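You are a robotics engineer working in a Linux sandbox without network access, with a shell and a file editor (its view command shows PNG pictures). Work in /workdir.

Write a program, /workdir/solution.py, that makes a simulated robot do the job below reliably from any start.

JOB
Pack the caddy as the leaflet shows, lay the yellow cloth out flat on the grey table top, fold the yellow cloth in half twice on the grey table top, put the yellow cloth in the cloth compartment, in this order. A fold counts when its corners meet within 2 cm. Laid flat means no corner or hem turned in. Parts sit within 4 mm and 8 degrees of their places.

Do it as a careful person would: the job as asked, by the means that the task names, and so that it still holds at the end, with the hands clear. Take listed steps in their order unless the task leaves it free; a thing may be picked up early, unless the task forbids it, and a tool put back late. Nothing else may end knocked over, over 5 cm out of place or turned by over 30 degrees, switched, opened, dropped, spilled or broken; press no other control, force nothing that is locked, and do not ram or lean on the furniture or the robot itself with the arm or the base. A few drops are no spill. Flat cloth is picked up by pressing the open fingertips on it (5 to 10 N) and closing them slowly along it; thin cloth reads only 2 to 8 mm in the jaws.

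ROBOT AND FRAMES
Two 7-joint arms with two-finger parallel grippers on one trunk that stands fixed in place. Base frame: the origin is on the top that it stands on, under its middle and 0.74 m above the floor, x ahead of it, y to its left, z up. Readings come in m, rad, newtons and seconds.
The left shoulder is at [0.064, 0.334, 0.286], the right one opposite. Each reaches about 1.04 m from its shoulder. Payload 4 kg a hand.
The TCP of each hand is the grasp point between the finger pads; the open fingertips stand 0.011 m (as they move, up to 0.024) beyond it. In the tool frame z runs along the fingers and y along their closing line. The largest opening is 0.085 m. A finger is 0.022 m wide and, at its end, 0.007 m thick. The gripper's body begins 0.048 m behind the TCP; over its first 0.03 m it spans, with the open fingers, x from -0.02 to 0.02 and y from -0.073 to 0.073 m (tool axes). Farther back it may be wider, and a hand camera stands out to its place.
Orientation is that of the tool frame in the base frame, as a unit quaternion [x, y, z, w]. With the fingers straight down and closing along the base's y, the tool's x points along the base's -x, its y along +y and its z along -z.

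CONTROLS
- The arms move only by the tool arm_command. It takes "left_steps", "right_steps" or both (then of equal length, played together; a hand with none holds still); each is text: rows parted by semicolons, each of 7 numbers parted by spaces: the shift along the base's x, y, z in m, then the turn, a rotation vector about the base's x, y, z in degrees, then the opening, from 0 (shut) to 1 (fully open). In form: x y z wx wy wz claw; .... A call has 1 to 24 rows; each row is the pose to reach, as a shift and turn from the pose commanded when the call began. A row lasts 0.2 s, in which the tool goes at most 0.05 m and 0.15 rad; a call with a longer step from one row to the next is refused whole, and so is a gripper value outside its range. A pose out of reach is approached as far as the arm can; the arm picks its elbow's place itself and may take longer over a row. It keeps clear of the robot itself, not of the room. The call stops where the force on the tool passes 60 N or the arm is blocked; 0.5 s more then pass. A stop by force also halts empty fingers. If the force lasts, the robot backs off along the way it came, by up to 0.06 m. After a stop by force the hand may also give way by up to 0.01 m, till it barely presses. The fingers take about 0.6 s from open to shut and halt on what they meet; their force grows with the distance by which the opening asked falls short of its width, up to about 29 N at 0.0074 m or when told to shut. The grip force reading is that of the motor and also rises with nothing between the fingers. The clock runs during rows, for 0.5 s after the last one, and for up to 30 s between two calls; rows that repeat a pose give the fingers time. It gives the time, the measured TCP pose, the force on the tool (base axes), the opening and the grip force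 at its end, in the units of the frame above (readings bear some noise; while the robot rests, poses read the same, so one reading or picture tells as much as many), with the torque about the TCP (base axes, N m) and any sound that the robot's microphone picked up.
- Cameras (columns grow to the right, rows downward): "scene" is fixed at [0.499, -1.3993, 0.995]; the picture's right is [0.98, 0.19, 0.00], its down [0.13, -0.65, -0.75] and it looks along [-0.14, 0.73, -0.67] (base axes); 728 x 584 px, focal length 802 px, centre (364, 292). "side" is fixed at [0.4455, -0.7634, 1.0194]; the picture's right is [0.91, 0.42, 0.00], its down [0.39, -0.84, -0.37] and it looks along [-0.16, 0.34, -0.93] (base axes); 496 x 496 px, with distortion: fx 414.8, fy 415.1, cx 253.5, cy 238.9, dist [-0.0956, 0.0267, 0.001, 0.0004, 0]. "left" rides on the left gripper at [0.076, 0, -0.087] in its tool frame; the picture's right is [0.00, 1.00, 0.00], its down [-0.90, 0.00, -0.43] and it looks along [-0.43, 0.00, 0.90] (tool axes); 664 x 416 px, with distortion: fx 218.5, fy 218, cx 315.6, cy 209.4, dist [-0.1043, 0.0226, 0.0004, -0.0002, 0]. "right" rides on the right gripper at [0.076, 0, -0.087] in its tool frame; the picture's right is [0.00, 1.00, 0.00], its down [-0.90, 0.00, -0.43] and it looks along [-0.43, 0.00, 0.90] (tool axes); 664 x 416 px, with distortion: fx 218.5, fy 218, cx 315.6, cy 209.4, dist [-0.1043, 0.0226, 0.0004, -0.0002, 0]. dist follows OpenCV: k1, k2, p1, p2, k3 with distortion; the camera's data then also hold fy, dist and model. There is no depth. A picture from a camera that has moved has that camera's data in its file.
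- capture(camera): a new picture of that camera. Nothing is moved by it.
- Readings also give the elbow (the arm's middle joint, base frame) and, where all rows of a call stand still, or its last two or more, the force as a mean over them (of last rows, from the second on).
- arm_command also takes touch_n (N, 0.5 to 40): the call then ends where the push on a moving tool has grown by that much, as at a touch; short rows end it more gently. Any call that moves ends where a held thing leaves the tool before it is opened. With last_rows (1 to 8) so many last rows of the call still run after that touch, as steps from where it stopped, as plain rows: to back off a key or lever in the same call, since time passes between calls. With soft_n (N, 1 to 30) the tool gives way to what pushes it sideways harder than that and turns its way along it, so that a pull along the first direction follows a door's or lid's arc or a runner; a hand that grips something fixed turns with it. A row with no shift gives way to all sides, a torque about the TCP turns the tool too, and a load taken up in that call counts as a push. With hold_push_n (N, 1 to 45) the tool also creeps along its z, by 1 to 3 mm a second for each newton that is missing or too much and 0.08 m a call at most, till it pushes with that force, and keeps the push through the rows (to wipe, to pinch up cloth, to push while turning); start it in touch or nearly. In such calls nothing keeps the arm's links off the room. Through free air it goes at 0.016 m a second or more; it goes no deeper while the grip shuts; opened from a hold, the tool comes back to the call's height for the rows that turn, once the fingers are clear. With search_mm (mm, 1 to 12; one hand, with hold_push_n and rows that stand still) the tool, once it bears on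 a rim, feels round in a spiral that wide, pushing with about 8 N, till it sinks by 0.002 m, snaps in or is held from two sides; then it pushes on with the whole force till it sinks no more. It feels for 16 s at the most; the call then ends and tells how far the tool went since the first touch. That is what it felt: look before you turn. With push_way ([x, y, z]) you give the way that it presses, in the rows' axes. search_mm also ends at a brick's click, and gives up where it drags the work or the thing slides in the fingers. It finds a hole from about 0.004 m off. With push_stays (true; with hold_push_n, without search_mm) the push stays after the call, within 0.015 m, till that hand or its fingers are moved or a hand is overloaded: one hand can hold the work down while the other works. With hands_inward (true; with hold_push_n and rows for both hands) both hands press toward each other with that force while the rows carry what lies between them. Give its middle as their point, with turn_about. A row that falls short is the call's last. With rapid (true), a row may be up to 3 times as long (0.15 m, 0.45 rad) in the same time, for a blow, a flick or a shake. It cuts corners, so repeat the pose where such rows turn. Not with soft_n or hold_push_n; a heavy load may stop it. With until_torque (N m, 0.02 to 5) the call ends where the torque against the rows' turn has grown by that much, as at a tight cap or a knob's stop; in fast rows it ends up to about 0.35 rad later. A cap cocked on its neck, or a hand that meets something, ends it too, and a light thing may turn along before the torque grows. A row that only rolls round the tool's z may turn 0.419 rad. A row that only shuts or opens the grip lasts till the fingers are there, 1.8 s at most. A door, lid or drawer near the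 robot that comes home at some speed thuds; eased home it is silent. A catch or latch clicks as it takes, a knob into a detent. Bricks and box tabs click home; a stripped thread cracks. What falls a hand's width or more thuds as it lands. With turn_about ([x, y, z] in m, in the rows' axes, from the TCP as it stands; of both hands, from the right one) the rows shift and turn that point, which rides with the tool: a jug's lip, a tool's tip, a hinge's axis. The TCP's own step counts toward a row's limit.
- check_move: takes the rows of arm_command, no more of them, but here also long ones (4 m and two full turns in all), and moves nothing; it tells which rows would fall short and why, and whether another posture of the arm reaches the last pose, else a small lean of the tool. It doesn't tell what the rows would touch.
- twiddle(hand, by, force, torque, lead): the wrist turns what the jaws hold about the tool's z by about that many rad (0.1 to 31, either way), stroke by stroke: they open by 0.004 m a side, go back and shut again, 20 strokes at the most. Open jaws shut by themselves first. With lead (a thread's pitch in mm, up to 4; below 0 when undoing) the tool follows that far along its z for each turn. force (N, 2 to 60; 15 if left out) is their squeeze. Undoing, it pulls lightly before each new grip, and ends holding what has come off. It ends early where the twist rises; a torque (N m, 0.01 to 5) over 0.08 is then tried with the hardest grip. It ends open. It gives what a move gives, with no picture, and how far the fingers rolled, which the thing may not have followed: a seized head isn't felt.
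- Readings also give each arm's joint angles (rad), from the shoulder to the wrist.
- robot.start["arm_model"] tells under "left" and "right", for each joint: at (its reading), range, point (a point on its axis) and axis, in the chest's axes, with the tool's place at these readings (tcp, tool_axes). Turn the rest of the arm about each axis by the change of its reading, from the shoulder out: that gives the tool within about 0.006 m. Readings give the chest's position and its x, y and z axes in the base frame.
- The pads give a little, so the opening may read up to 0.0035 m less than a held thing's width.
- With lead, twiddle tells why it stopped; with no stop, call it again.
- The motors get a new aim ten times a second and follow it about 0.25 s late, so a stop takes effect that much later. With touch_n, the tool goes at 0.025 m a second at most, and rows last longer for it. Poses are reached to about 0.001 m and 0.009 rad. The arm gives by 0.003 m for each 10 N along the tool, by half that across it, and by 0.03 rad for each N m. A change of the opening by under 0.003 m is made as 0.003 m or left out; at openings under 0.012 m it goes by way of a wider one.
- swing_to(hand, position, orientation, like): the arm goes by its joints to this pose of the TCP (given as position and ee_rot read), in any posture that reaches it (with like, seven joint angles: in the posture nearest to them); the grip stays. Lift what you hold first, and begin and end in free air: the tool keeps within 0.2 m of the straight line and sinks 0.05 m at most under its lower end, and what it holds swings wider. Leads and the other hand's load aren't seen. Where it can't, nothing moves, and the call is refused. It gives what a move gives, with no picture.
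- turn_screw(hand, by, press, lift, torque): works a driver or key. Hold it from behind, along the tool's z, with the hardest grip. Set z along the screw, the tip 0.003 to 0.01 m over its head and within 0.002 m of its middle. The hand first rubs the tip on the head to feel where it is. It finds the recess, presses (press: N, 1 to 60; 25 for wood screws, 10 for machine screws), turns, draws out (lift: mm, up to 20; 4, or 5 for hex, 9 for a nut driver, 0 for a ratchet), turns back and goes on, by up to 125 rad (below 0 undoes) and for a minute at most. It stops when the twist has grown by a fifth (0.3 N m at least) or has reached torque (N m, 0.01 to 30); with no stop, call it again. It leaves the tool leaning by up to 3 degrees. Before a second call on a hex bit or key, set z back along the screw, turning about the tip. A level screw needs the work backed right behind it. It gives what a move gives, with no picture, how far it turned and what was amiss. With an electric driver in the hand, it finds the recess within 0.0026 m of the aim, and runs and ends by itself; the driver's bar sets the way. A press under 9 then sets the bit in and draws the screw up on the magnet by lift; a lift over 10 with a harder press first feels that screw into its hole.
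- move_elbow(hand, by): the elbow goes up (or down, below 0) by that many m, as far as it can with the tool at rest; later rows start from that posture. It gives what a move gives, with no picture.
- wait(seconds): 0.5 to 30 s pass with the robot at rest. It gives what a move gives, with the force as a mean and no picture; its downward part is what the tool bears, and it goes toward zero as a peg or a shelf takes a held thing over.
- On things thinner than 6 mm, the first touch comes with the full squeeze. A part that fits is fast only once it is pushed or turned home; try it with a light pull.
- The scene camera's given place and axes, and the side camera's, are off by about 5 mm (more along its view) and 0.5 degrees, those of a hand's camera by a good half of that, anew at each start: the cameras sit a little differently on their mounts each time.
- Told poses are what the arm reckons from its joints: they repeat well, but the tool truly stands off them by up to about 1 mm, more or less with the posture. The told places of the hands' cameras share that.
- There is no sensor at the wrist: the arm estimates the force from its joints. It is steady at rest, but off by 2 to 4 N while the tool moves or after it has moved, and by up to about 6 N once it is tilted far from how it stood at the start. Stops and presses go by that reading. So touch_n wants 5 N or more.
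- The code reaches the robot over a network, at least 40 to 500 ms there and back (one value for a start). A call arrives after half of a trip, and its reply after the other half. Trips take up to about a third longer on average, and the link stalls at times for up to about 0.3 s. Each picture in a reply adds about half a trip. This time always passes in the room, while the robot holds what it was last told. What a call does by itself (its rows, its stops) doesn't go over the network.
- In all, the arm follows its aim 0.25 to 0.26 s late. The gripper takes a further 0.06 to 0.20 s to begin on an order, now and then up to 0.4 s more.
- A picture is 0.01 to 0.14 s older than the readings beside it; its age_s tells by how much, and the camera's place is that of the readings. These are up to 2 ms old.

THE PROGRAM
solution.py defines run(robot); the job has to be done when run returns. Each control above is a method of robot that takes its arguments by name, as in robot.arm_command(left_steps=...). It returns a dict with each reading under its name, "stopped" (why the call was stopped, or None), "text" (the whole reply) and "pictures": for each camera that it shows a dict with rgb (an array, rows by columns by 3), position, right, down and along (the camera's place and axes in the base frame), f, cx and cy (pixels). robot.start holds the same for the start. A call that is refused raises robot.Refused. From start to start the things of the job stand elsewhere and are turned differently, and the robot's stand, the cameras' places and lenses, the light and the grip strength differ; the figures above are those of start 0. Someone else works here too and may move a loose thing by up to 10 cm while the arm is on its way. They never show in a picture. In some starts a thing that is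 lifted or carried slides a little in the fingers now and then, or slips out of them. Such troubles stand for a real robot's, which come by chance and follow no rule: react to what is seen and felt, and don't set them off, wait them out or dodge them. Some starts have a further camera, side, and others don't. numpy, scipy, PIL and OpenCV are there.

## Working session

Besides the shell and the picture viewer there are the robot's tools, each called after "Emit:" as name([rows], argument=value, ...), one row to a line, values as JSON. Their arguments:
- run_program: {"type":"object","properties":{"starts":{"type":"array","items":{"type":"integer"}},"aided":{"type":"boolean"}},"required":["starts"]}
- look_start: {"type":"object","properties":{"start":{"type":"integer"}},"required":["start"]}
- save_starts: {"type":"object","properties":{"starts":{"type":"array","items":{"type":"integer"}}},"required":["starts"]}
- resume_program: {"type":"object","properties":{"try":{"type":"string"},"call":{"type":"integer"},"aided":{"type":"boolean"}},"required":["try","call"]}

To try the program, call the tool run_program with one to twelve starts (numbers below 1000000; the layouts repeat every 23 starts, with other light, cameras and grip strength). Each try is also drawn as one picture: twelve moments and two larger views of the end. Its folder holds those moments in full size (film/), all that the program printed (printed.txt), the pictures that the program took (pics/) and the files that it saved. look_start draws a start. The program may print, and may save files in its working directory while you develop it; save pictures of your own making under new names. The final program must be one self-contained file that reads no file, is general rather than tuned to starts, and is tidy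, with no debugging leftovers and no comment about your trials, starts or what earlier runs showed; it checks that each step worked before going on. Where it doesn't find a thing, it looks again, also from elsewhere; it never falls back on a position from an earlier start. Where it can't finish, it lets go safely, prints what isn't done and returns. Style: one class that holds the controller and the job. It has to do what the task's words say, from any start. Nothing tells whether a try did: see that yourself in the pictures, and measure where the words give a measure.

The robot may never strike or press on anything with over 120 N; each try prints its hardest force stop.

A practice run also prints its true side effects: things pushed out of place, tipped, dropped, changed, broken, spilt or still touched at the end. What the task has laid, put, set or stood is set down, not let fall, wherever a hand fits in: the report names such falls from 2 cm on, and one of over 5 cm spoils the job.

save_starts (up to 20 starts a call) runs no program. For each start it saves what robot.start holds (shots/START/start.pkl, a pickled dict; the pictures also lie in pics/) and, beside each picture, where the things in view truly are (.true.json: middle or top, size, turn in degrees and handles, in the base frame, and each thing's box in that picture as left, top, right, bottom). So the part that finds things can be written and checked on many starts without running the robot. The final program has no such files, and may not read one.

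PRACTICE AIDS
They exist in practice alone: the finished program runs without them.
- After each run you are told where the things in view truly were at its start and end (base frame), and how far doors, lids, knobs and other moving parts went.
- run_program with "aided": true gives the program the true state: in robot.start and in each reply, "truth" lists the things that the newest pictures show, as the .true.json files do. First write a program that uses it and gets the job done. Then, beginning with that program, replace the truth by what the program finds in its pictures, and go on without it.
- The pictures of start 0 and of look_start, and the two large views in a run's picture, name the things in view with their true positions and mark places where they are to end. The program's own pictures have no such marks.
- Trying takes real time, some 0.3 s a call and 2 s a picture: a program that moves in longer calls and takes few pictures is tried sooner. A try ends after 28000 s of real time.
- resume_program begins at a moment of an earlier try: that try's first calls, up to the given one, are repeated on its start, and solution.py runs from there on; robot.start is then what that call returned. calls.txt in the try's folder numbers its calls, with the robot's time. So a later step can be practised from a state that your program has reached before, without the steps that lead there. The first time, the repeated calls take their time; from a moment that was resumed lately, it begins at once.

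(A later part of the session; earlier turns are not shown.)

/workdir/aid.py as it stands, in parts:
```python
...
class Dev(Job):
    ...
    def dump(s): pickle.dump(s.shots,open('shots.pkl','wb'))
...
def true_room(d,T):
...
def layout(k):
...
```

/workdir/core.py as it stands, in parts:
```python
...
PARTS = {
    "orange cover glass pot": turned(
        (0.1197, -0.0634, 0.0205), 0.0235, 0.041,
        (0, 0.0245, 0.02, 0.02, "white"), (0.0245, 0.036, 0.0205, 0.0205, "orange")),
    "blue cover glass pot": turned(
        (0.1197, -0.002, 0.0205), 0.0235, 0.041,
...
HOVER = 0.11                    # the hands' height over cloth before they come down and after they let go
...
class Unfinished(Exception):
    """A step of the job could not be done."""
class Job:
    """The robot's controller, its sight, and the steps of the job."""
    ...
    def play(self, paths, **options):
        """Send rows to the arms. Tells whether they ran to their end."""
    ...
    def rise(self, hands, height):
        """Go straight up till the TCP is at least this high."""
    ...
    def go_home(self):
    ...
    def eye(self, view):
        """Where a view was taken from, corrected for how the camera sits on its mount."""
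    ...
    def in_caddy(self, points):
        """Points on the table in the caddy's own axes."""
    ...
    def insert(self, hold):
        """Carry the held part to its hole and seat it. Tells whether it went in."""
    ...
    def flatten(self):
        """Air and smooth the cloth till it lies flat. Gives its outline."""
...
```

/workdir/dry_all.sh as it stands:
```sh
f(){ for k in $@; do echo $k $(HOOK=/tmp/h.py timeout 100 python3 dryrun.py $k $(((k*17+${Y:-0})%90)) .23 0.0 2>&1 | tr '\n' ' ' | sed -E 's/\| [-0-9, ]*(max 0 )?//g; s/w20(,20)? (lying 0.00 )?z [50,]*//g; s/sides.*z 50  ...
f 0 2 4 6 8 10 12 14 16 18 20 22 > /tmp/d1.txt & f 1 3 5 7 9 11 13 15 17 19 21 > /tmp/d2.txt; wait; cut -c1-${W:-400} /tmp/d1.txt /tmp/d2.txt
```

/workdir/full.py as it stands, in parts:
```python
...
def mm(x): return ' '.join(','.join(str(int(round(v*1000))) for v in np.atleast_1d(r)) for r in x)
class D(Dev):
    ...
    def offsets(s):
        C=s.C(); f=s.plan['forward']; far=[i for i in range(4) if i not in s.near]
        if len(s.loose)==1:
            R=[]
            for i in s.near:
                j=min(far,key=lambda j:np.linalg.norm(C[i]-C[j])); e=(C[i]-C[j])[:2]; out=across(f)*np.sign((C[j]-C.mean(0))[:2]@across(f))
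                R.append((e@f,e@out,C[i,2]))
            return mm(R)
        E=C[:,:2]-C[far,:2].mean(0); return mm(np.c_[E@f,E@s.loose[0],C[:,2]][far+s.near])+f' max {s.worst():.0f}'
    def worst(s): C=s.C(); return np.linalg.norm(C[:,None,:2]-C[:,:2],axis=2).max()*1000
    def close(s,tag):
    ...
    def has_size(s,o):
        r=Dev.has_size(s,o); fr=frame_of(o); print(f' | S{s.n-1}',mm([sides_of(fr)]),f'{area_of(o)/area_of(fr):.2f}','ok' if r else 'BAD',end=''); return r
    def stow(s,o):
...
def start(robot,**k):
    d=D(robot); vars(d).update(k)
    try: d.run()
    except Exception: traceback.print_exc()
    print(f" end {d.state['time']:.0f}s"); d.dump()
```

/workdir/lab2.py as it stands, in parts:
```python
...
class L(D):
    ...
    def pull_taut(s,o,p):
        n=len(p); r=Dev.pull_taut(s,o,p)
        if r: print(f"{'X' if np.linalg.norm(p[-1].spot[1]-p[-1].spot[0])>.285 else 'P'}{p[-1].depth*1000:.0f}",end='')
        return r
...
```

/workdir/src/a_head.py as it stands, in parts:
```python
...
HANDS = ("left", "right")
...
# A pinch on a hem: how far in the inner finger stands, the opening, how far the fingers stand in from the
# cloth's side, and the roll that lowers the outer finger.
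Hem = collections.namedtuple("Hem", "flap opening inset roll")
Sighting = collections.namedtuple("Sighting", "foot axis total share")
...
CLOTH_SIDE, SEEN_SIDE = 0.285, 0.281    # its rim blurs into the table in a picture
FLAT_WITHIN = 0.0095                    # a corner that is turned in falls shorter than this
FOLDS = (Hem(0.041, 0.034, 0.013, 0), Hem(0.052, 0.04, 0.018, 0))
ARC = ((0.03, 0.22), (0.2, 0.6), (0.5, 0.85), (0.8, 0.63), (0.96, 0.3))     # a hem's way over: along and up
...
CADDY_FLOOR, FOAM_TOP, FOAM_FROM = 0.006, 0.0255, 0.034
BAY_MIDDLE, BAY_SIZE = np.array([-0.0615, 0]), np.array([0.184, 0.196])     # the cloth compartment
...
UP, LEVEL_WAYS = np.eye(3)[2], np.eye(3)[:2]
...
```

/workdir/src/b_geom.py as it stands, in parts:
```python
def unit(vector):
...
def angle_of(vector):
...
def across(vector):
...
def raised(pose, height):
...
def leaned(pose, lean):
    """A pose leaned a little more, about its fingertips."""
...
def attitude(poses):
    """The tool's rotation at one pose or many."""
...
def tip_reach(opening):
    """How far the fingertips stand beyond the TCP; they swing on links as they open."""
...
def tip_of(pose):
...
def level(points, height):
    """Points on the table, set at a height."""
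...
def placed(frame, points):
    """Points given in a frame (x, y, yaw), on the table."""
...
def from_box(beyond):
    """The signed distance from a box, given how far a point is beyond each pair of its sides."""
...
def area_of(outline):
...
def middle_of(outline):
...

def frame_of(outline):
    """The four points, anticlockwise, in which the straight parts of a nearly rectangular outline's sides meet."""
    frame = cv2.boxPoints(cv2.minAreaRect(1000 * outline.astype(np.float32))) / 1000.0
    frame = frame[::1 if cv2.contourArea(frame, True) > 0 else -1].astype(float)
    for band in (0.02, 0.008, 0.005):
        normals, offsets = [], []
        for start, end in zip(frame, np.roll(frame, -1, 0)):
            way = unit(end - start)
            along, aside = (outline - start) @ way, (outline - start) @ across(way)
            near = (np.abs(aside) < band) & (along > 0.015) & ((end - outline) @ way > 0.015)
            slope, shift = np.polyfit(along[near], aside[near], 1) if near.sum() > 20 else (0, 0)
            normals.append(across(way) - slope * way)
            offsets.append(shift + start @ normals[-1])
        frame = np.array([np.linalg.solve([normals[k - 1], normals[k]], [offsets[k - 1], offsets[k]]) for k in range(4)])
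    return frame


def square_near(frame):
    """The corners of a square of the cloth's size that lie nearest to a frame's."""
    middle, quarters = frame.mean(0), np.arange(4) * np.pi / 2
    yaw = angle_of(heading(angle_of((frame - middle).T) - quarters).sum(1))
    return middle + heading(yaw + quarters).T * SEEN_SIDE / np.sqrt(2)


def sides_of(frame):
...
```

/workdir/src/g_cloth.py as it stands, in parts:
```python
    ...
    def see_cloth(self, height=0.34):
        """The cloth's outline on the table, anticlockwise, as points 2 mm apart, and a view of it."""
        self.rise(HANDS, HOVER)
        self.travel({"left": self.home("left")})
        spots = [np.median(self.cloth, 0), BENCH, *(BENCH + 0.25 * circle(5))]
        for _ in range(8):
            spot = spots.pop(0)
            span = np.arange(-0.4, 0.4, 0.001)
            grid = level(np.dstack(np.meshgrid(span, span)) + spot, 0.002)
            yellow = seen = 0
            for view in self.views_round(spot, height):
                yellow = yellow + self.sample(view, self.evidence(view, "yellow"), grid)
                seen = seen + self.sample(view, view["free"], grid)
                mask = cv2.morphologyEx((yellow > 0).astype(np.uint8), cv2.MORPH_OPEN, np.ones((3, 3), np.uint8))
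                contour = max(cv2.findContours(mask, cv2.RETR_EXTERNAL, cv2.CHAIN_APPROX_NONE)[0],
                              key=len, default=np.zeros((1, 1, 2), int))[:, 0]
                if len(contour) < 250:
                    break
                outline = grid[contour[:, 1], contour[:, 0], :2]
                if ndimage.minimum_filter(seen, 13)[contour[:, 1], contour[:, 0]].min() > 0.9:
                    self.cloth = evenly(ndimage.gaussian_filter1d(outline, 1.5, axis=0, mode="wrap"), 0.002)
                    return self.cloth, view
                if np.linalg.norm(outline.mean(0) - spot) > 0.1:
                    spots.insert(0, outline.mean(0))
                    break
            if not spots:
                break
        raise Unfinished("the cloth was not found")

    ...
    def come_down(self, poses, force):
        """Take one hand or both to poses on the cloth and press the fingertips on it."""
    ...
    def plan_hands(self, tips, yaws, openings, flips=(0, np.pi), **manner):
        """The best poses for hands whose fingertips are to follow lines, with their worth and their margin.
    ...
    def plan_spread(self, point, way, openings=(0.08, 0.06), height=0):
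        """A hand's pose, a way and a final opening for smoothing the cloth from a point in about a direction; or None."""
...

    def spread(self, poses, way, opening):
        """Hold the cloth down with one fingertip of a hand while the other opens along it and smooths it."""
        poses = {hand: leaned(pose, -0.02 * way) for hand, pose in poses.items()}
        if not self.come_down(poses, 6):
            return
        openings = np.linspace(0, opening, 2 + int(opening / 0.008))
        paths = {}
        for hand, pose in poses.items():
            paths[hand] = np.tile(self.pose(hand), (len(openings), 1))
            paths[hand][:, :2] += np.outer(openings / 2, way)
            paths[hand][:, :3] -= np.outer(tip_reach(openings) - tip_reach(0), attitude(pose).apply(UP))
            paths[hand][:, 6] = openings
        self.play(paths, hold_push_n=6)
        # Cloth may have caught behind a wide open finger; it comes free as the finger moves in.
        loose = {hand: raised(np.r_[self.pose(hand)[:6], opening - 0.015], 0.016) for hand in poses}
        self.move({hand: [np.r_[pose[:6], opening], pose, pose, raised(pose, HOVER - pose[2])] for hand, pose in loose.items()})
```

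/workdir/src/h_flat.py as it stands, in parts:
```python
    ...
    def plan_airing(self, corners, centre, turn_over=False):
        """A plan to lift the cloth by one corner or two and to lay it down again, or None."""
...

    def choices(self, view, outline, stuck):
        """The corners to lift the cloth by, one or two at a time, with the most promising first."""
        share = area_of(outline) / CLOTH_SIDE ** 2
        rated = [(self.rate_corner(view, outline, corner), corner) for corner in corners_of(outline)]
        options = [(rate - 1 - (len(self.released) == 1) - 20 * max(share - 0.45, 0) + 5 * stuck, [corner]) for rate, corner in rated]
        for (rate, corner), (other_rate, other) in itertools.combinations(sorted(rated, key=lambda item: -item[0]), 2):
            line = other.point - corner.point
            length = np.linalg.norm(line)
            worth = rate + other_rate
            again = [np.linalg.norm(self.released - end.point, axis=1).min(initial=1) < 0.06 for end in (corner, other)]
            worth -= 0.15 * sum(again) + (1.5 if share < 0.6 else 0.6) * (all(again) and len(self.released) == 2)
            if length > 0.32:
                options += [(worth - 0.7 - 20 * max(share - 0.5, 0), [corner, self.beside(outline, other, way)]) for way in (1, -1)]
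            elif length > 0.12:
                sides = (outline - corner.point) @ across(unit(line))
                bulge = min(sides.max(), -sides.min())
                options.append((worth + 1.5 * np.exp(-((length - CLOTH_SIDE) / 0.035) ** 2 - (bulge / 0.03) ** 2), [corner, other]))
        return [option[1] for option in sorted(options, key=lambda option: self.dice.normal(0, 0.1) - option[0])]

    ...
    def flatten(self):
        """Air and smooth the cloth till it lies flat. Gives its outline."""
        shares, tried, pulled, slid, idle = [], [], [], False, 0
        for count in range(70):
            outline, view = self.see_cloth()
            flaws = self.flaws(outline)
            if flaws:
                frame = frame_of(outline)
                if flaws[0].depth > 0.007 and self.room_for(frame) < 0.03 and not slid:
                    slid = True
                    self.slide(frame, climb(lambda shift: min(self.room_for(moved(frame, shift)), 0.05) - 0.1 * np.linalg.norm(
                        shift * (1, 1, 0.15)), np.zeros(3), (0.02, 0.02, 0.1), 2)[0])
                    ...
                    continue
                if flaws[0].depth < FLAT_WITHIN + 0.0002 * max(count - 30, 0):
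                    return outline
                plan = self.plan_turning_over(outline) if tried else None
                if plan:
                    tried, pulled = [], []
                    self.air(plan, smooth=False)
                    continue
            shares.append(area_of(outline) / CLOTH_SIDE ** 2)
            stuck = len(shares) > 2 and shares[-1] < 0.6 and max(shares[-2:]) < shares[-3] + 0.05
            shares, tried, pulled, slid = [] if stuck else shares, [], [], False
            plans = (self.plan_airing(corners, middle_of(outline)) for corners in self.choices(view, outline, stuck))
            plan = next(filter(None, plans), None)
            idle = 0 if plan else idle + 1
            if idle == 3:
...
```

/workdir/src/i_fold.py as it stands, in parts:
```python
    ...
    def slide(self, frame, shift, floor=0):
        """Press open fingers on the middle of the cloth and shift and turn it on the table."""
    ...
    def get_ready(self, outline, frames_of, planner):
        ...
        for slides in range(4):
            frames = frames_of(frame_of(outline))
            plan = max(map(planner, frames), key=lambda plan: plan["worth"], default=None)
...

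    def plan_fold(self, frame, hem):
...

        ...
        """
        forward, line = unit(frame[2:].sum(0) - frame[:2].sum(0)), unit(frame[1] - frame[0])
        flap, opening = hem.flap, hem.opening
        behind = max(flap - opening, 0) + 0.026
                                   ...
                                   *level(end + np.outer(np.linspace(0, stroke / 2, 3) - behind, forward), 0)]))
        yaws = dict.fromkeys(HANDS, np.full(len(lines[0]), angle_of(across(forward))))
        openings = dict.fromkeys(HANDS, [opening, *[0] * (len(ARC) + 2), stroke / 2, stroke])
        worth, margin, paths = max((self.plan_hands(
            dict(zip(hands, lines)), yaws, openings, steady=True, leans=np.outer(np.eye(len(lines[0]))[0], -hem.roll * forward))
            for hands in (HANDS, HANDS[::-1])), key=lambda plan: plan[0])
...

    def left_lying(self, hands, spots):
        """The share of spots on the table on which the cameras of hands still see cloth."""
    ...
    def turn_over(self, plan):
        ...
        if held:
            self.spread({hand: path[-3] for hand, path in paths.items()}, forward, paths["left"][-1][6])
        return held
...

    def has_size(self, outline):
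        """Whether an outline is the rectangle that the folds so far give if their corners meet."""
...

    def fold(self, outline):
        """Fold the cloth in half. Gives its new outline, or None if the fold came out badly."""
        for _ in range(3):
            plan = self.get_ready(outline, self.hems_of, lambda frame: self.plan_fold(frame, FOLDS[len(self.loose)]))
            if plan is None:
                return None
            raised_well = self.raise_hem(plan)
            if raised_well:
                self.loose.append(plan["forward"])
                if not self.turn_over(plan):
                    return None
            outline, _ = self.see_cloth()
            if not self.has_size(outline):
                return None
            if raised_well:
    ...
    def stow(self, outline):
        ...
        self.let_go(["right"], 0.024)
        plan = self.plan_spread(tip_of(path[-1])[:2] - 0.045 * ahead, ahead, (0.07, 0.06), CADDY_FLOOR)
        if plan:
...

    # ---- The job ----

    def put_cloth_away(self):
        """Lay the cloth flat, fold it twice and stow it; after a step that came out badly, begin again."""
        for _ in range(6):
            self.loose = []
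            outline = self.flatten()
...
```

View /workdir/v/a.png

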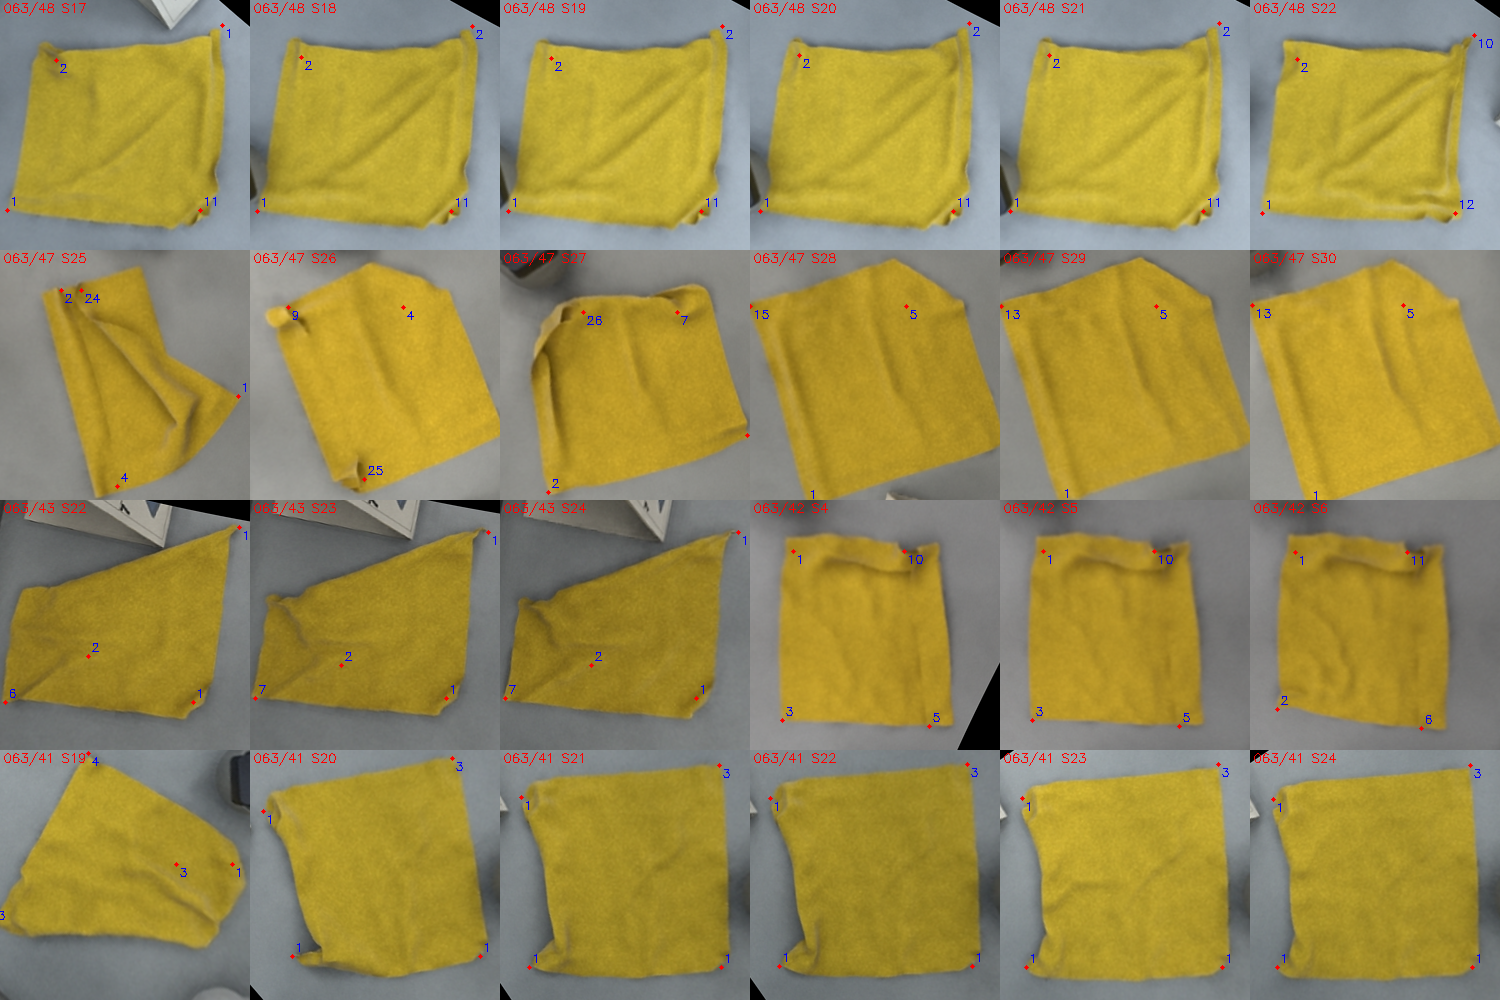

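```bash
cd /workdir; cat > /tmp/e.py <<'EOF'
import re
def sub(f,a,b,n=1):
    s=open(f).read(); assert s.count(a)>=1,(f,a); assert n!=1 or s.count(a)==1,(f,a,s.count(a)); open(f,'w').write(s.replace(a,b))
def between(f,a,b,new):
    s=open(f).read(); i=s.index(a); j=s.index(b,i); open(f,'w').write(s[:i]+new+s[j:])
EOF
cat > /tmp/e1.py <<'EOF'
exec(open('/tmp/e.py').read())
sub('src/a_head.py',"FOLDS = (Hem(0.041, 0.034, 0.013, 0), Hem(0.052, 0.04, 0.018, 0))","FOLDS = (Hem(0.035, 0.045, 0.013, 0.04, 0.07), Hem(0.035, 0.045, 0.021, 0.085, 0.1))")
sub('src/a_head.py','''# cloth's side, and the roll that lowers the outer finger.
Hem = collections.namedtuple("Hem", "flap opening inset roll")''','''# cloth's side, the roll that lowers the outer finger, and the lean that raises it when it smooths the hem.
Hem = collections.namedtuple("Hem", "flap opening inset roll lean")''')
between('src/b_geom.py','def frame_of','def square_near','''def refit(outline, frame, band, reach):
    """Move a frame's corners to where an outline's sides meet, as they run within a band and a reach of each corner."""
    corners = []
    for index, corner in enumerate(frame):
        normals, offsets = [], []
        for other in frame[[index - 1, index - 3]]:
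            way = unit(other - corner)
            along, aside = (outline - corner) @ way, (outline - corner) @ across(way)
            near = (np.abs(aside) < band) & (along > 0.014) & (along < reach) & ((other - outline) @ way > 0.014)
            slope, offset = np.polyfit(along[near], aside[near], 1) if near.sum() > 15 else (0, 0)
            normals.append(across(way) - slope * way)
            offsets.append(offset)
        corners.append(corner + np.linalg.lstsq(normals, offsets, rcond=None)[0])
    return np.array(corners)


def frame_of(outline):
    """The four points, anticlockwise, in which the straight parts of a nearly rectangular outline's sides meet."""
    frame = cv2.boxPoints(cv2.minAreaRect(1000 * outline.astype(np.float32))) / 1000.0
    frame = frame[::1 if cv2.contourArea(frame, True) > 0 else -1].astype(float)
    for band in (0.02, 0.008, 0.005):
        frame = refit(outline, frame, band, np.inf)
    return frame


def close_frame_of(outline):
    """An outline's frame with each corner fitted to the hems beside it, which may be wavy farther off."""
    return refit(outline, frame_of(outline), 0.009, 0.065)


''')
# see_cloth
sub('src/g_cloth.py','''        for _ in range(8):
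            spot = spots.pop(0)
''','''        aims = []
        while spots:
            spot = spots.pop(0)
''')
sub('src/g_cloth.py','''                if np.linalg.norm(outline.mean(0) - spot) > 0.1:
                    spots.insert(0, outline.mean(0))
                    break
            if not spots:
                break
''','''                if np.linalg.norm(outline.mean(0) - [spot, *aims], axis=1).min() > 0.1:
                    aims.append(outline.mean(0))
                    spots[:0] = aims[-1], (aims[-1] + spot) / 2, spot
                    break
''')
between('src/g_cloth.py','    def spread(self','        # Cloth may have caught','''    def spread(self, poses, way, opening, lean=0.02):
        """Hold the cloth down with one fingertip of a hand while the other opens along it, smooths it and presses it.

        The more the hand leans back, the higher that finger passes over the cloth before it comes down.
        """
        poses = {hand: leaned(pose, -lean * way) for hand, pose in poses.items()}
        if not self.come_down(poses, 6):
            return
        openings, eased = np.linspace(0, opening, 2 + int(opening / 0.008)), np.array([0.33, 0.66, 1, 1])
        paths = {}
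        for hand, pose in poses.items():
            path = np.tile(self.pose(hand), (len(openings), 1))
            path[:, :3] += np.outer(openings / 2, [*way, lean])
            path[:, :3] -= np.outer(tip_reach(openings) - tip_reach(0), attitude(pose).apply(UP))
            path[:, 6] = openings
            paths[hand] = np.r_[path, [raised(leaned(path[-1], share * (lean + 0.02) * way), -0.4 * share * lean * opening)
                                       for share in eased if lean > 0.02] or path[:0]]
        self.play(paths, hold_push_n=6)
''')
# flatten
sub('src/h_flat.py','''    def choices(self, view, outline, stuck):
        """The corners to lift the cloth by, one or two at a time, with the most promising first."""
        share = area_of(outline) / CLOTH_SIDE ** 2
''','''    def choices(self, view, outline, stalls):
        """The corners to lift the cloth by, one or two at a time, with the most promising first.

        The more airings in a row have brought no gain, the more other corners than the last are preferred.
        """
        share = area_of(outline) / CLOTH_SIDE ** 2
        stuck = share < 0.86 and stalls % (3 if share < 0.6 else 6) == (2 if share < 0.6 else 5)
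''')
sub('src/h_flat.py',"worth -= 0.15 * sum(again) + (1.5 if share < 0.6 else 0.6) * (all(again) and len(self.released) == 2)",
 "worth -= (0.15 + 0.6 * min(stalls, 2)) * sum(again)\n            worth -= (1.5 if share < 0.6 else 0.6) * (all(again) and len(self.released) == 2)")
sub('src/h_flat.py',"        options = [(rate - 1 - (len(self.released) == 1) - 20 * max(share - 0.45, 0) + 5 * stuck, [corner]) for rate, corner in rated]",
 "        options = [(rate + (4 if stuck else -1 - (len(self.released) == 1) - 20 * max(share - 0.45, 0)), [corner])\n                   for rate, corner in rated]")
sub('src/h_flat.py',"        return [option[1] for option in sorted(options, key=lambda option: self.dice.normal(0, 0.1) - option[0])]",
 "        options.sort(key=lambda option: self.dice.normal(0, 0.1 + 0.1 * min(stalls, 4)) - option[0])\n        return [option[1] for option in options]")
sub('src/h_flat.py',"        shares, tried, pulled, slid, idle = [], [], [], False, 0\n        for count in range(70):","        tried, pulled, slid, area, stalls, idle = [], [], False, 0, 0, 0\n        for count in range(90):")
between('src/h_flat.py',"            shares.append(","            plan = next(filter",'''            stalls = 0 if area_of(outline) > area + 0.04 * CLOTH_SIDE ** 2 else stalls + 1
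            tried, pulled, slid, area = [], [], False, area_of(outline)
            plans = (self.plan_airing(corners, middle_of(outline)) for corners in self.choices(view, outline, stalls))
''')
# fold
sub('src/i_fold.py',"frames = frames_of(frame_of(outline))","frames = frames_of(close_frame_of(outline))")
between('src/i_fold.py',"        flap, opening = hem.flap","        yaws = dict",'''        flap, opening, behind = hem.flap, hem.opening, 0.026
        stroke = behind + flap - 0.005
        lines = []
        for corner, target, inward in ((frame[0], frame[3], line), (frame[1], frame[2], -line)):
            start = corner + flap * forward + hem.inset * inward
            end = target - (flap + 0.002) * forward + (hem.inset - 0.002) * inward
            arc = [[*(start + (end - start) * share), height * (CLOTH_SIDE / 2 - flap)] for share, height in ARC]
            smoothing = end - 0.004 * inward + np.outer(np.linspace(0, stroke / 2, 3) - behind, forward)
            lines.append(np.array([[*(start - forward * opening / 2), 0], *arc,
                                   [*end, 0.009 + 0.004 * len(self.loose)], *level(smoothing, 0)]))
''')
between('src/i_fold.py',"        worth, margin, paths = max((self.plan_hands(\n            dict(zip(hands, lines))","    def left_lying",'''        leans = -np.outer([hem.roll, *[0] * (len(ARC) + 1), *[hem.lean] * 3], forward)
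        worth, margin, paths = max((self.plan_hands(dict(zip(hands, lines)), yaws, openings, steady=True, leans=leans)
                                    for hands in (HANDS, HANDS[::-1])), key=lambda plan: plan[0])
        return {"worth": worth, "margin": margin, "paths": paths, "frame": frame, "forward": forward, "lean": hem.lean}

''')
sub('src/i_fold.py','''            self.spread({hand: path[-3] for hand, path in paths.items()}, forward, paths["left"][-1][6])''',
 '''            self.spread({hand: leaned(path[-3], plan["lean"] * forward) for hand, path in paths.items()},
                        forward, paths["left"][-1][6], plan["lean"])''')
between('src/i_fold.py',"    def has_size","    def fold(self",'''    def has_size(self, outline, within=0.0):
        """Whether an outline is the rectangle that the folds so far give if their corners meet."""
        frame = close_frame_of(outline)
        sides = sides_of(frame)
        off = np.where(sides > 0.2, np.abs(sides - CLOTH_SIDE) - 0.012, np.abs(sides - CLOTH_SIDE / 2) - 0.007)
        return (np.sum(sides > 0.2) == 4 - 2 * len(self.loose) and off.max() < within
                and area_of(outline) > (0.94 - 6 * within) * area_of(frame))

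''')
between('src/i_fold.py',"        plan = self.plan_spread(tip_of(path[-1])","    # ---- The job",'''        for _ in range(3):
            outline, _ = self.see_cloth()
            if not self.has_size(outline, 0.007):
                break
            if from_box(np.abs(self.in_caddy(outline) - BAY_MIDDLE) - BAY_SIZE / 2).max() < -0.001:
                return True
            frame = frame_of(outline)
            turn = (self.caddy[2] - angle_of(frame[1] - frame[0]) + np.pi / 4) % (np.pi / 2) - np.pi / 4
            self.slide(frame, np.r_[placed(self.caddy, BAY_MIDDLE) - frame.mean(0), turn], CADDY_FLOOR)
        return False

''')
sub('src/i_fold.py',"for _ in range(6):\n            self.loose","for _ in range(10):\n            self.loose")
EOF
python3 /tmp/e1.py && python3 build.py; cat dryrun.py; cat /tmp/h.py; cat runs/063_start40/printed.txt; grep -a cap runs/063_start40/log.txt | tail -12 | cut -c1-200
```

```text
"""dry run of solution.py: kinematic robot, synthetic cloth frame. usage: dryrun.py start [yaw x y]"""
import os,sys,copy
from ca import *
import dry,aid,solution
from aid import true_room
st=int(sys.argv[1]); A=list(map(float,sys.argv[2:]))+[0,.22,0][len(sys.argv)-2:]
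S0=shots('041_start1')[6]
FR=[placed(np.r_[A[1],A[2],np.radians(A[0])],np.array([(1,1),(-1,1),(-1,-1),(1,-1)])*.1405)]; OWN=[FR[0].copy()]
def truth(): return [dict(name='yellow cloth',own_corners=level(OWN[0],.05).tolist(),lies_open=1)]
class Rob(dry.R):
    start=Fake(st).start
    def capture(s,camera): return {'pictures':{camera:S0['pic']},'truth':truth()}
    def arm_command(s,**k):
        r=dry.R.arm_command(s,**k); r.pop('truth',None); return r
rob=Rob(None)
def survey(d): true_room(d,layout(st)); d.packed=list(PARTS); d.cloth=np.array([[.15,-.18]]); d.rise(HANDS,.36); d.go_home()
def see(d,*a,**k):
    d.rise(HANDS,HOVER); d.go_home(); v=d.look(); d.cloth=evenly(FR[0],.002); return d.cloth,v
J=core.Job; _s,_t,_l=J.slide,J.turn_over,J.let_go
def slide(d,fr,sh,*a):
    c=d.cloth; _s(d,fr,sh,*a)
    if c is d.cloth: return print(' NOSLIDE',end='')
    m=FR[0].mean(0); FR[0]=moved(FR[0],sh); OWN[0]=placed(np.r_[m,0]+sh,OWN[0]-m)
def turn_over(d,plan):
    r=_t(d,plan); f=plan['forward']; m=FR[0].mean(0)
    for X,k in((FR,1),(OWN,2)): X[0]=X[0]-k*np.outer(np.minimum((X[0]-m)@f,0),f)
    return r
def let_go(d,hands,opening=.03,slides=None):
    _l(d,hands,opening,slides)
    if list(hands)==['right']: FR[0]=placed(d.caddy,BAY_MIDDLE+.017+np.array([(1,1),(-1,1),(-1,-1),(1,-1)])*.071); OWN[0]=np.tile(FR[0][np.argmax(FR[0]@np.sum(d.loose,0))],(4,1))
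J.slide,J.turn_over,J.let_go=slide,turn_over,let_go; J.left_lying=lambda d,h,s:[d.look(x) for x in h] and 0
if os.environ.get('SHEAR'): FR[0][:2]+=(.014,0); FR[0][1]+=(0,-.01); OWN[0]=FR[0].copy()
_p=J.pull_taut
def pull_taut(d,o,p):
    r=_p(d,o,p)
    if len(p)>1 or p and not r: FR[0]=square_near(FR[0]); OWN[0]=FR[0].copy()
    return r
J.pull_taut=pull_taut
def air(d,*a,**k): raise core.Unfinished('AIR')
J.air=air
if os.environ.get('HOOK'): exec(open(os.environ['HOOK']).read())
_i=aid.Dev.__init__
def init(d,r): _i(d,r); rob.j=d
aid.Dev.__init__=init
J.survey=survey; J.see_cloth=see; J.pack=lambda *a,**k:True
os.makedirs(f'/tmp/dry_start{st}',exist_ok=True); os.chdir(f'/tmp/dry_start{st}'); solution.run(rob)
_c=J.come_down
def come_down(d,poses,f):
    r=_c(d,poses,f)
    if not r:
        g={h:raised(p,HOVER-p[2]) for h,p in poses.items()}
        print('\nCD fail',{h:np.round(p,2) for h,p in poses.items()},'slack',[d.slack(h,p) for h,p in g.items()],d.margin({h:p[None] for h,p in g.items()}),'now',[np.round(d.pose(h),2) for h in HANDS]); raise core.Unfinished('x')
    return r
J.come_down=come_down
_g=J.get_ready
def get_ready(d,o,f,p):
    r=_g(d,o,f,p)
    if r is None:
        fr=f(frame_of(d.cloth))[0]; P=p(fr); print('\nNOPLAN',fr.mean(0),fr[0]-fr.mean(0),P['margin'],P['worth'],d.caddy,d.leaflet)
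        for h,q in P['paths'].items(): print(h,np.round(d.slack(h,q),3),np.round(np.hypot(*q[:,4:6].T),2))
    return r
J.get_ready=get_ready
_sl=J.slide
def slide2(d,fr,sh,*a):
    c=d.cloth; _sl(d,fr,sh,*a)
    if c is d.cloth: print('\nfrom',fr.mean(0),sh,np.degrees(angle_of(fr[1]-fr[0])))
J.slide=slide2
V 1  19a 29A 35ANot done: lay out, fold and stow the cloth (the cloth was not found).
 end 223s
[4] cap 0 right  ([[0.035, -0.149, 0.001], [0.096, -0.113, 0.001], [0.261, -0.09, 0.001], [0.154, -0.15, 0.018]], 0.19)
[6] cap 1 right  ([[0.035, -0.149, 0.001], [0.096, -0.113, 0.001], [0.261, -0.09, 0.001], [0.154, -0.15, 0.018]], 0.19)
[8] cap 2 right  ([[0.035, -0.149, 0.001], [0.096, -0.113, 0.001], [0.261, -0.09, 0.001], [0.154, -0.15, 0.018]], 0.19)
[10] cap 3 right  ([[0.035, -0.149, 0.001], [0.096, -0.113, 0.001], [0.261, -0.09, 0.001], [0.154, -0.15, 0.018]], 0.19)
[12] cap 4 right  ([[0.035, -0.149, 0.001], [0.096, -0.113, 0.001], [0.261, -0.09, 0.001], [0.154, -0.15, 0.018]], 0.19)
[15] cap 5 right  ([[0.035, -0.149, 0.001], [0.096, -0.113, 0.001], [0.261, -0.09, 0.001], [0.154, -0.15, 0.018]], 0.19)
[19] cap 6 right S0 ([[0.035, -0.149, 0.001], [0.096, -0.113, 0.001], [0.261, -0.09, 0.001], [0.154, -0.15, 0.018]], 0.19)
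[36] cap 7 right S1 ([[0.233, -0.214, 0.001], [0.286, -0.093, 0.001], [0.25, 0.046, 0.016], [0.252, -0.035, 0.004]], 0.3)
[54] cap 8 right S2 ([[0.129, 0.143, 0.001], [0.141, -0.024, 0.001], [0.388, 0.076, 0.001], [0.188, -0.014, 0.001]], 0.36)
[75] cap 9 right S3 ([[0.054, 0.083, 0.003], [0.277, -0.071, 0.001], [0.441, 0.091, 0.001], [0.239, 0.289, 0.004]], 0.92)
[77] cap 10 right S3 ([[0.054, 0.083, 0.003], [0.277, -0.071, 0.001], [0.441, 0.091, 0.001], [0.239, 0.289, 0.004]], 0.92)
[79] cap 11 right S3 ([[0.054, 0.083, 0.003], [0.277, -0.071, 0.001], [0.441, 0.091, 0.001], [0.239, 0.289, 0.004]], 0.92)
```

```bash
cd /workdir; cat > lab4.py <<'EOF'
"""cloth cycles with truth; no packing"""
from full import *
class L(D):
    TWICE=False; CAP=1000; USE_TRUTH=False; AID=True
    def pull_taut(s,o,p):
        r=Dev.pull_taut(s,o,p)
        if r: print(f"{'X' if np.linalg.norm(p[-1].spot[1]-p[-1].spot[0])>.285 else 'P'}",end='')
        return r
    wiping=False
    def spread(s,*a):
        if s.wiping: s.rise(HANDS,HOVER); s.close('free'); print(' |',s.offsets(),end='')
        D.spread(s,*a)
    def turn_over(s,plan):
        s.wiping=True; r=D.turn_over(s,plan); s.wiping=False; return r
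    def pairs(s):
        C=s.C()[:,:2]; D_=np.linalg.norm(C[:,None]-C,axis=2)+np.eye(4); return D_.min(1).max()*1000
    def has_size(s,o,within=0.):
        r=Dev.has_size(s,o,within); fr=close_frame_of(o); print(f' | S{s.n-1}',mm([sides_of(fr)]),f'{area_of(o)/area_of(fr):.2f}','ok' if r else 'BAD',end='')
        if within: print(f' max {s.worst():.0f}',end='')
        return r or s.AID and len(s.loose)>0 and not within and (s.pairs() if len(s.loose)==1 else s.worst())<20
    def pack(s):
        if s.PACK: D.pack(s)
    PACK=False; LOOP=True
    def put_cloth_away(s):
        D.put_cloth_away(s)
        while s.LOOP: print(); D.put_cloth_away(s)
def start(robot,**k):
    d=L(robot); vars(d).update(k)
    try: d.run()
    except Exception: traceback.print_exc()
    print(f" end {d.state['time']:.0f}s"); d.dump()
EOF
cat > solution.py <<'EOF'
import sys; sys.path.insert(0,'/workdir')
import lab4, os
def run(robot): lab4.start(robot,LOOP='dry' not in os.getcwd())
EOF
time python3 dryrun.py 47 -10 .25 .02; time Y=30 bash dry_all.sh
```

```text
 97g1
flat[6] S0 sides 281 281 281 281 z 50 50 50 50 >0
f1[16]0s m10 p 0.0 0.0 w20,20 lying 0.00 z 50,50 | -281,0,50 -281,0,50 | 0,0,50 0,0,50  | S2 281,140,281,141 1.00 ok >-71
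f2[51]0s m6 p 0.2 0.2 w20,20 lying 0.00 z 50,50 | 0,0,50 0,0,50 -281,0,50 -281,0,50 max 281 | 0,0,50 0,0,50 0,0,50 0,0,50 max 0  | S4 141,140,140,141 1.00 ok
stow[74] >0 | S6 142,142,142,142 1.00 ok max 0 K -54,88,50 -54,88,50 -54,88,50 -54,88,50 max 0 DONE end 0s
0 >-39 f10s m32 p 0.1 0.0 >-73 f20s m6 p 0.2 0.2 max 281 stow >0 max 0 DONE
2 >26 f10s m14 p 0.0 0.1 >-81 f20s m6 p 0.2 0.2 max 281 stow >0 max 0 DONE
4 f10s m3 p 0.1 0.0 >82 f20s m6 p 0.2 0.2 max 281 stow >-81 max 0 DONE
6 >48 f10s m13 p 0.0 0.1 >-81 f20s m6 p 0.2 0.2 max 281 stow >0 max 0 DONE
8 >-9 f10s m33 p 0.1 0.0 >-33 f20s m6 p 0.2 0.2 max 281 stow >-26 max 0 DONE
10 >-16 f10s m4 p 0.0 0.1 >-94 f20s m8 p 0.3 0.1 max 281 stow >-0 max 0 DONE
12 >36 f10s m10 p 0.1 0.0 >90 f20s m6 p 0.2 0.2 max 281 stow >-81 max 0 DONE
14 f10s m5 p 0.2 0.2 >-7 f20s m2 p 0.3 0.1 max 281 stow >47 max 0 DONE
16 >-41 f10s m24 p 0.1 0.0 >-73 f20s m6 p 0.2 0.2 max 281 stow >-0 max 0 DONE
18 >28 f10s m13 p 0.0 0.1 >86 f20s m10 p 0.3 0.1 max 281 stow >17 max 0 DONE
20 >-10 f10s m25 p 0.0 0.1 >81 f20s m6 p 0.2 0.2 max 281 stow >34 max 0 DONE
22 >55 f10s m1 p 0.1 0.0 >81 f20s m2 p 0.3 0.1 max 281 stow >-0 max 0 DONE
1 >39 f10s m29 p 0.0 0.1 >-51 f20s m6 p 0.2 0.2 max 281 stow max 0 DONE
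3 >4 f10s m22 p 0.1 0.0 >-72 f20s m6 p 0.2 0.2 max 281 stow >-4 max 0 DONE
5 >-29 f10s m11 p 0.1 0.0 >-81 f20s m6 p 0.2 0.2 max 281 stow >-0 max 0 DONE
7 >31 f10s m17 p 0.0 0.0 >64 f20s m6 p 0.2 0.2 max 281 stow max 0 DONE
9 >-3 f10s m25 p 0.0 0.1 >-64 f20s m6 p 0.2 0.2 max 281 stow >0 max 0 DONE
11 >-41 f10s m5 p 0.1 0.0 >-81 f20s m6 p 0.2 0.2 max 281 stow >-0 max 0 DONE
13 >10 f10s m25 p 0.0 0.0 >-47 f20s m6 p 0.2 0.2 max 281 stow max 0 DONE
15 >-11 f10s m20 p 0.0 0.1 >-81 f20s m6 p 0.2 0.2 max 281 stow >-0 max 0 DONE
17 >37 f10s m17 p 0.1 0.0 >-81 f20s m6 p 0.2 0.2 max 281 stow >-0 max 0 DONE
19 >7 f10s m10 p 0.0 0.0 >90 f20s m2 p 0.1 0.3 max 281 stow >0 max 0 DONE
21 >20 f10s m24 p 0.0 0.0 >-4 f20s m6 p 0.2 0.2 max 281 stow max 0 DONE
real	0m19.846s
user	0m19.791s
sys	0m0.139s

real	3m17.406s
user	6m22.240s
sys	0m2.377s
```

```bash
cd /workdir; python3 -m pyflakes core.py 2>&1 | head; cat > /tmp/h2.py <<'EOF'
_see=core.Job.see_cloth
def t(d):
    true_room(d,layout(st)); d.packed=list(PARTS); d.cloth=np.array([[.45,.1]]); d.rise(HANDS,.36); d.go_home()
    o,v=_see(d); print(len(o),area_of(o))
    for k in (0,1,2,5): print([len(c) for c in d.choices(v,o,k)])
    _f=d.flatten
    def air(*a,**k):
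        print('air'); d.k=getattr(d,'k',0)+1
        if d.k>2: raise core.Unfinished('x')
    d.air=air; d.see_cloth=lambda:(o,v); core.Job.flatten(d)
survey=t
EOF
HOOK=/tmp/h2.py python3 dryrun.py 1
```

```text
python3.13: No module named pyflakes
300 0.017318259986800005
[2, 1, 1, 2, 2, 2, 1, 2, 1, 1, 2, 2]
[2, 1, 1, 2, 2, 1, 2, 1, 2, 1, 2, 2]
[1, 1, 1, 1, 1, 2, 2, 2, 2, 2, 2, 2]
[1, 1, 1, 1, 1, 2, 2, 2, 2, 2, 2, 2]
air
air
air
Not done: look the table over; pack the caddy; lay out, fold and stow the cloth (x).
 end 0s
```

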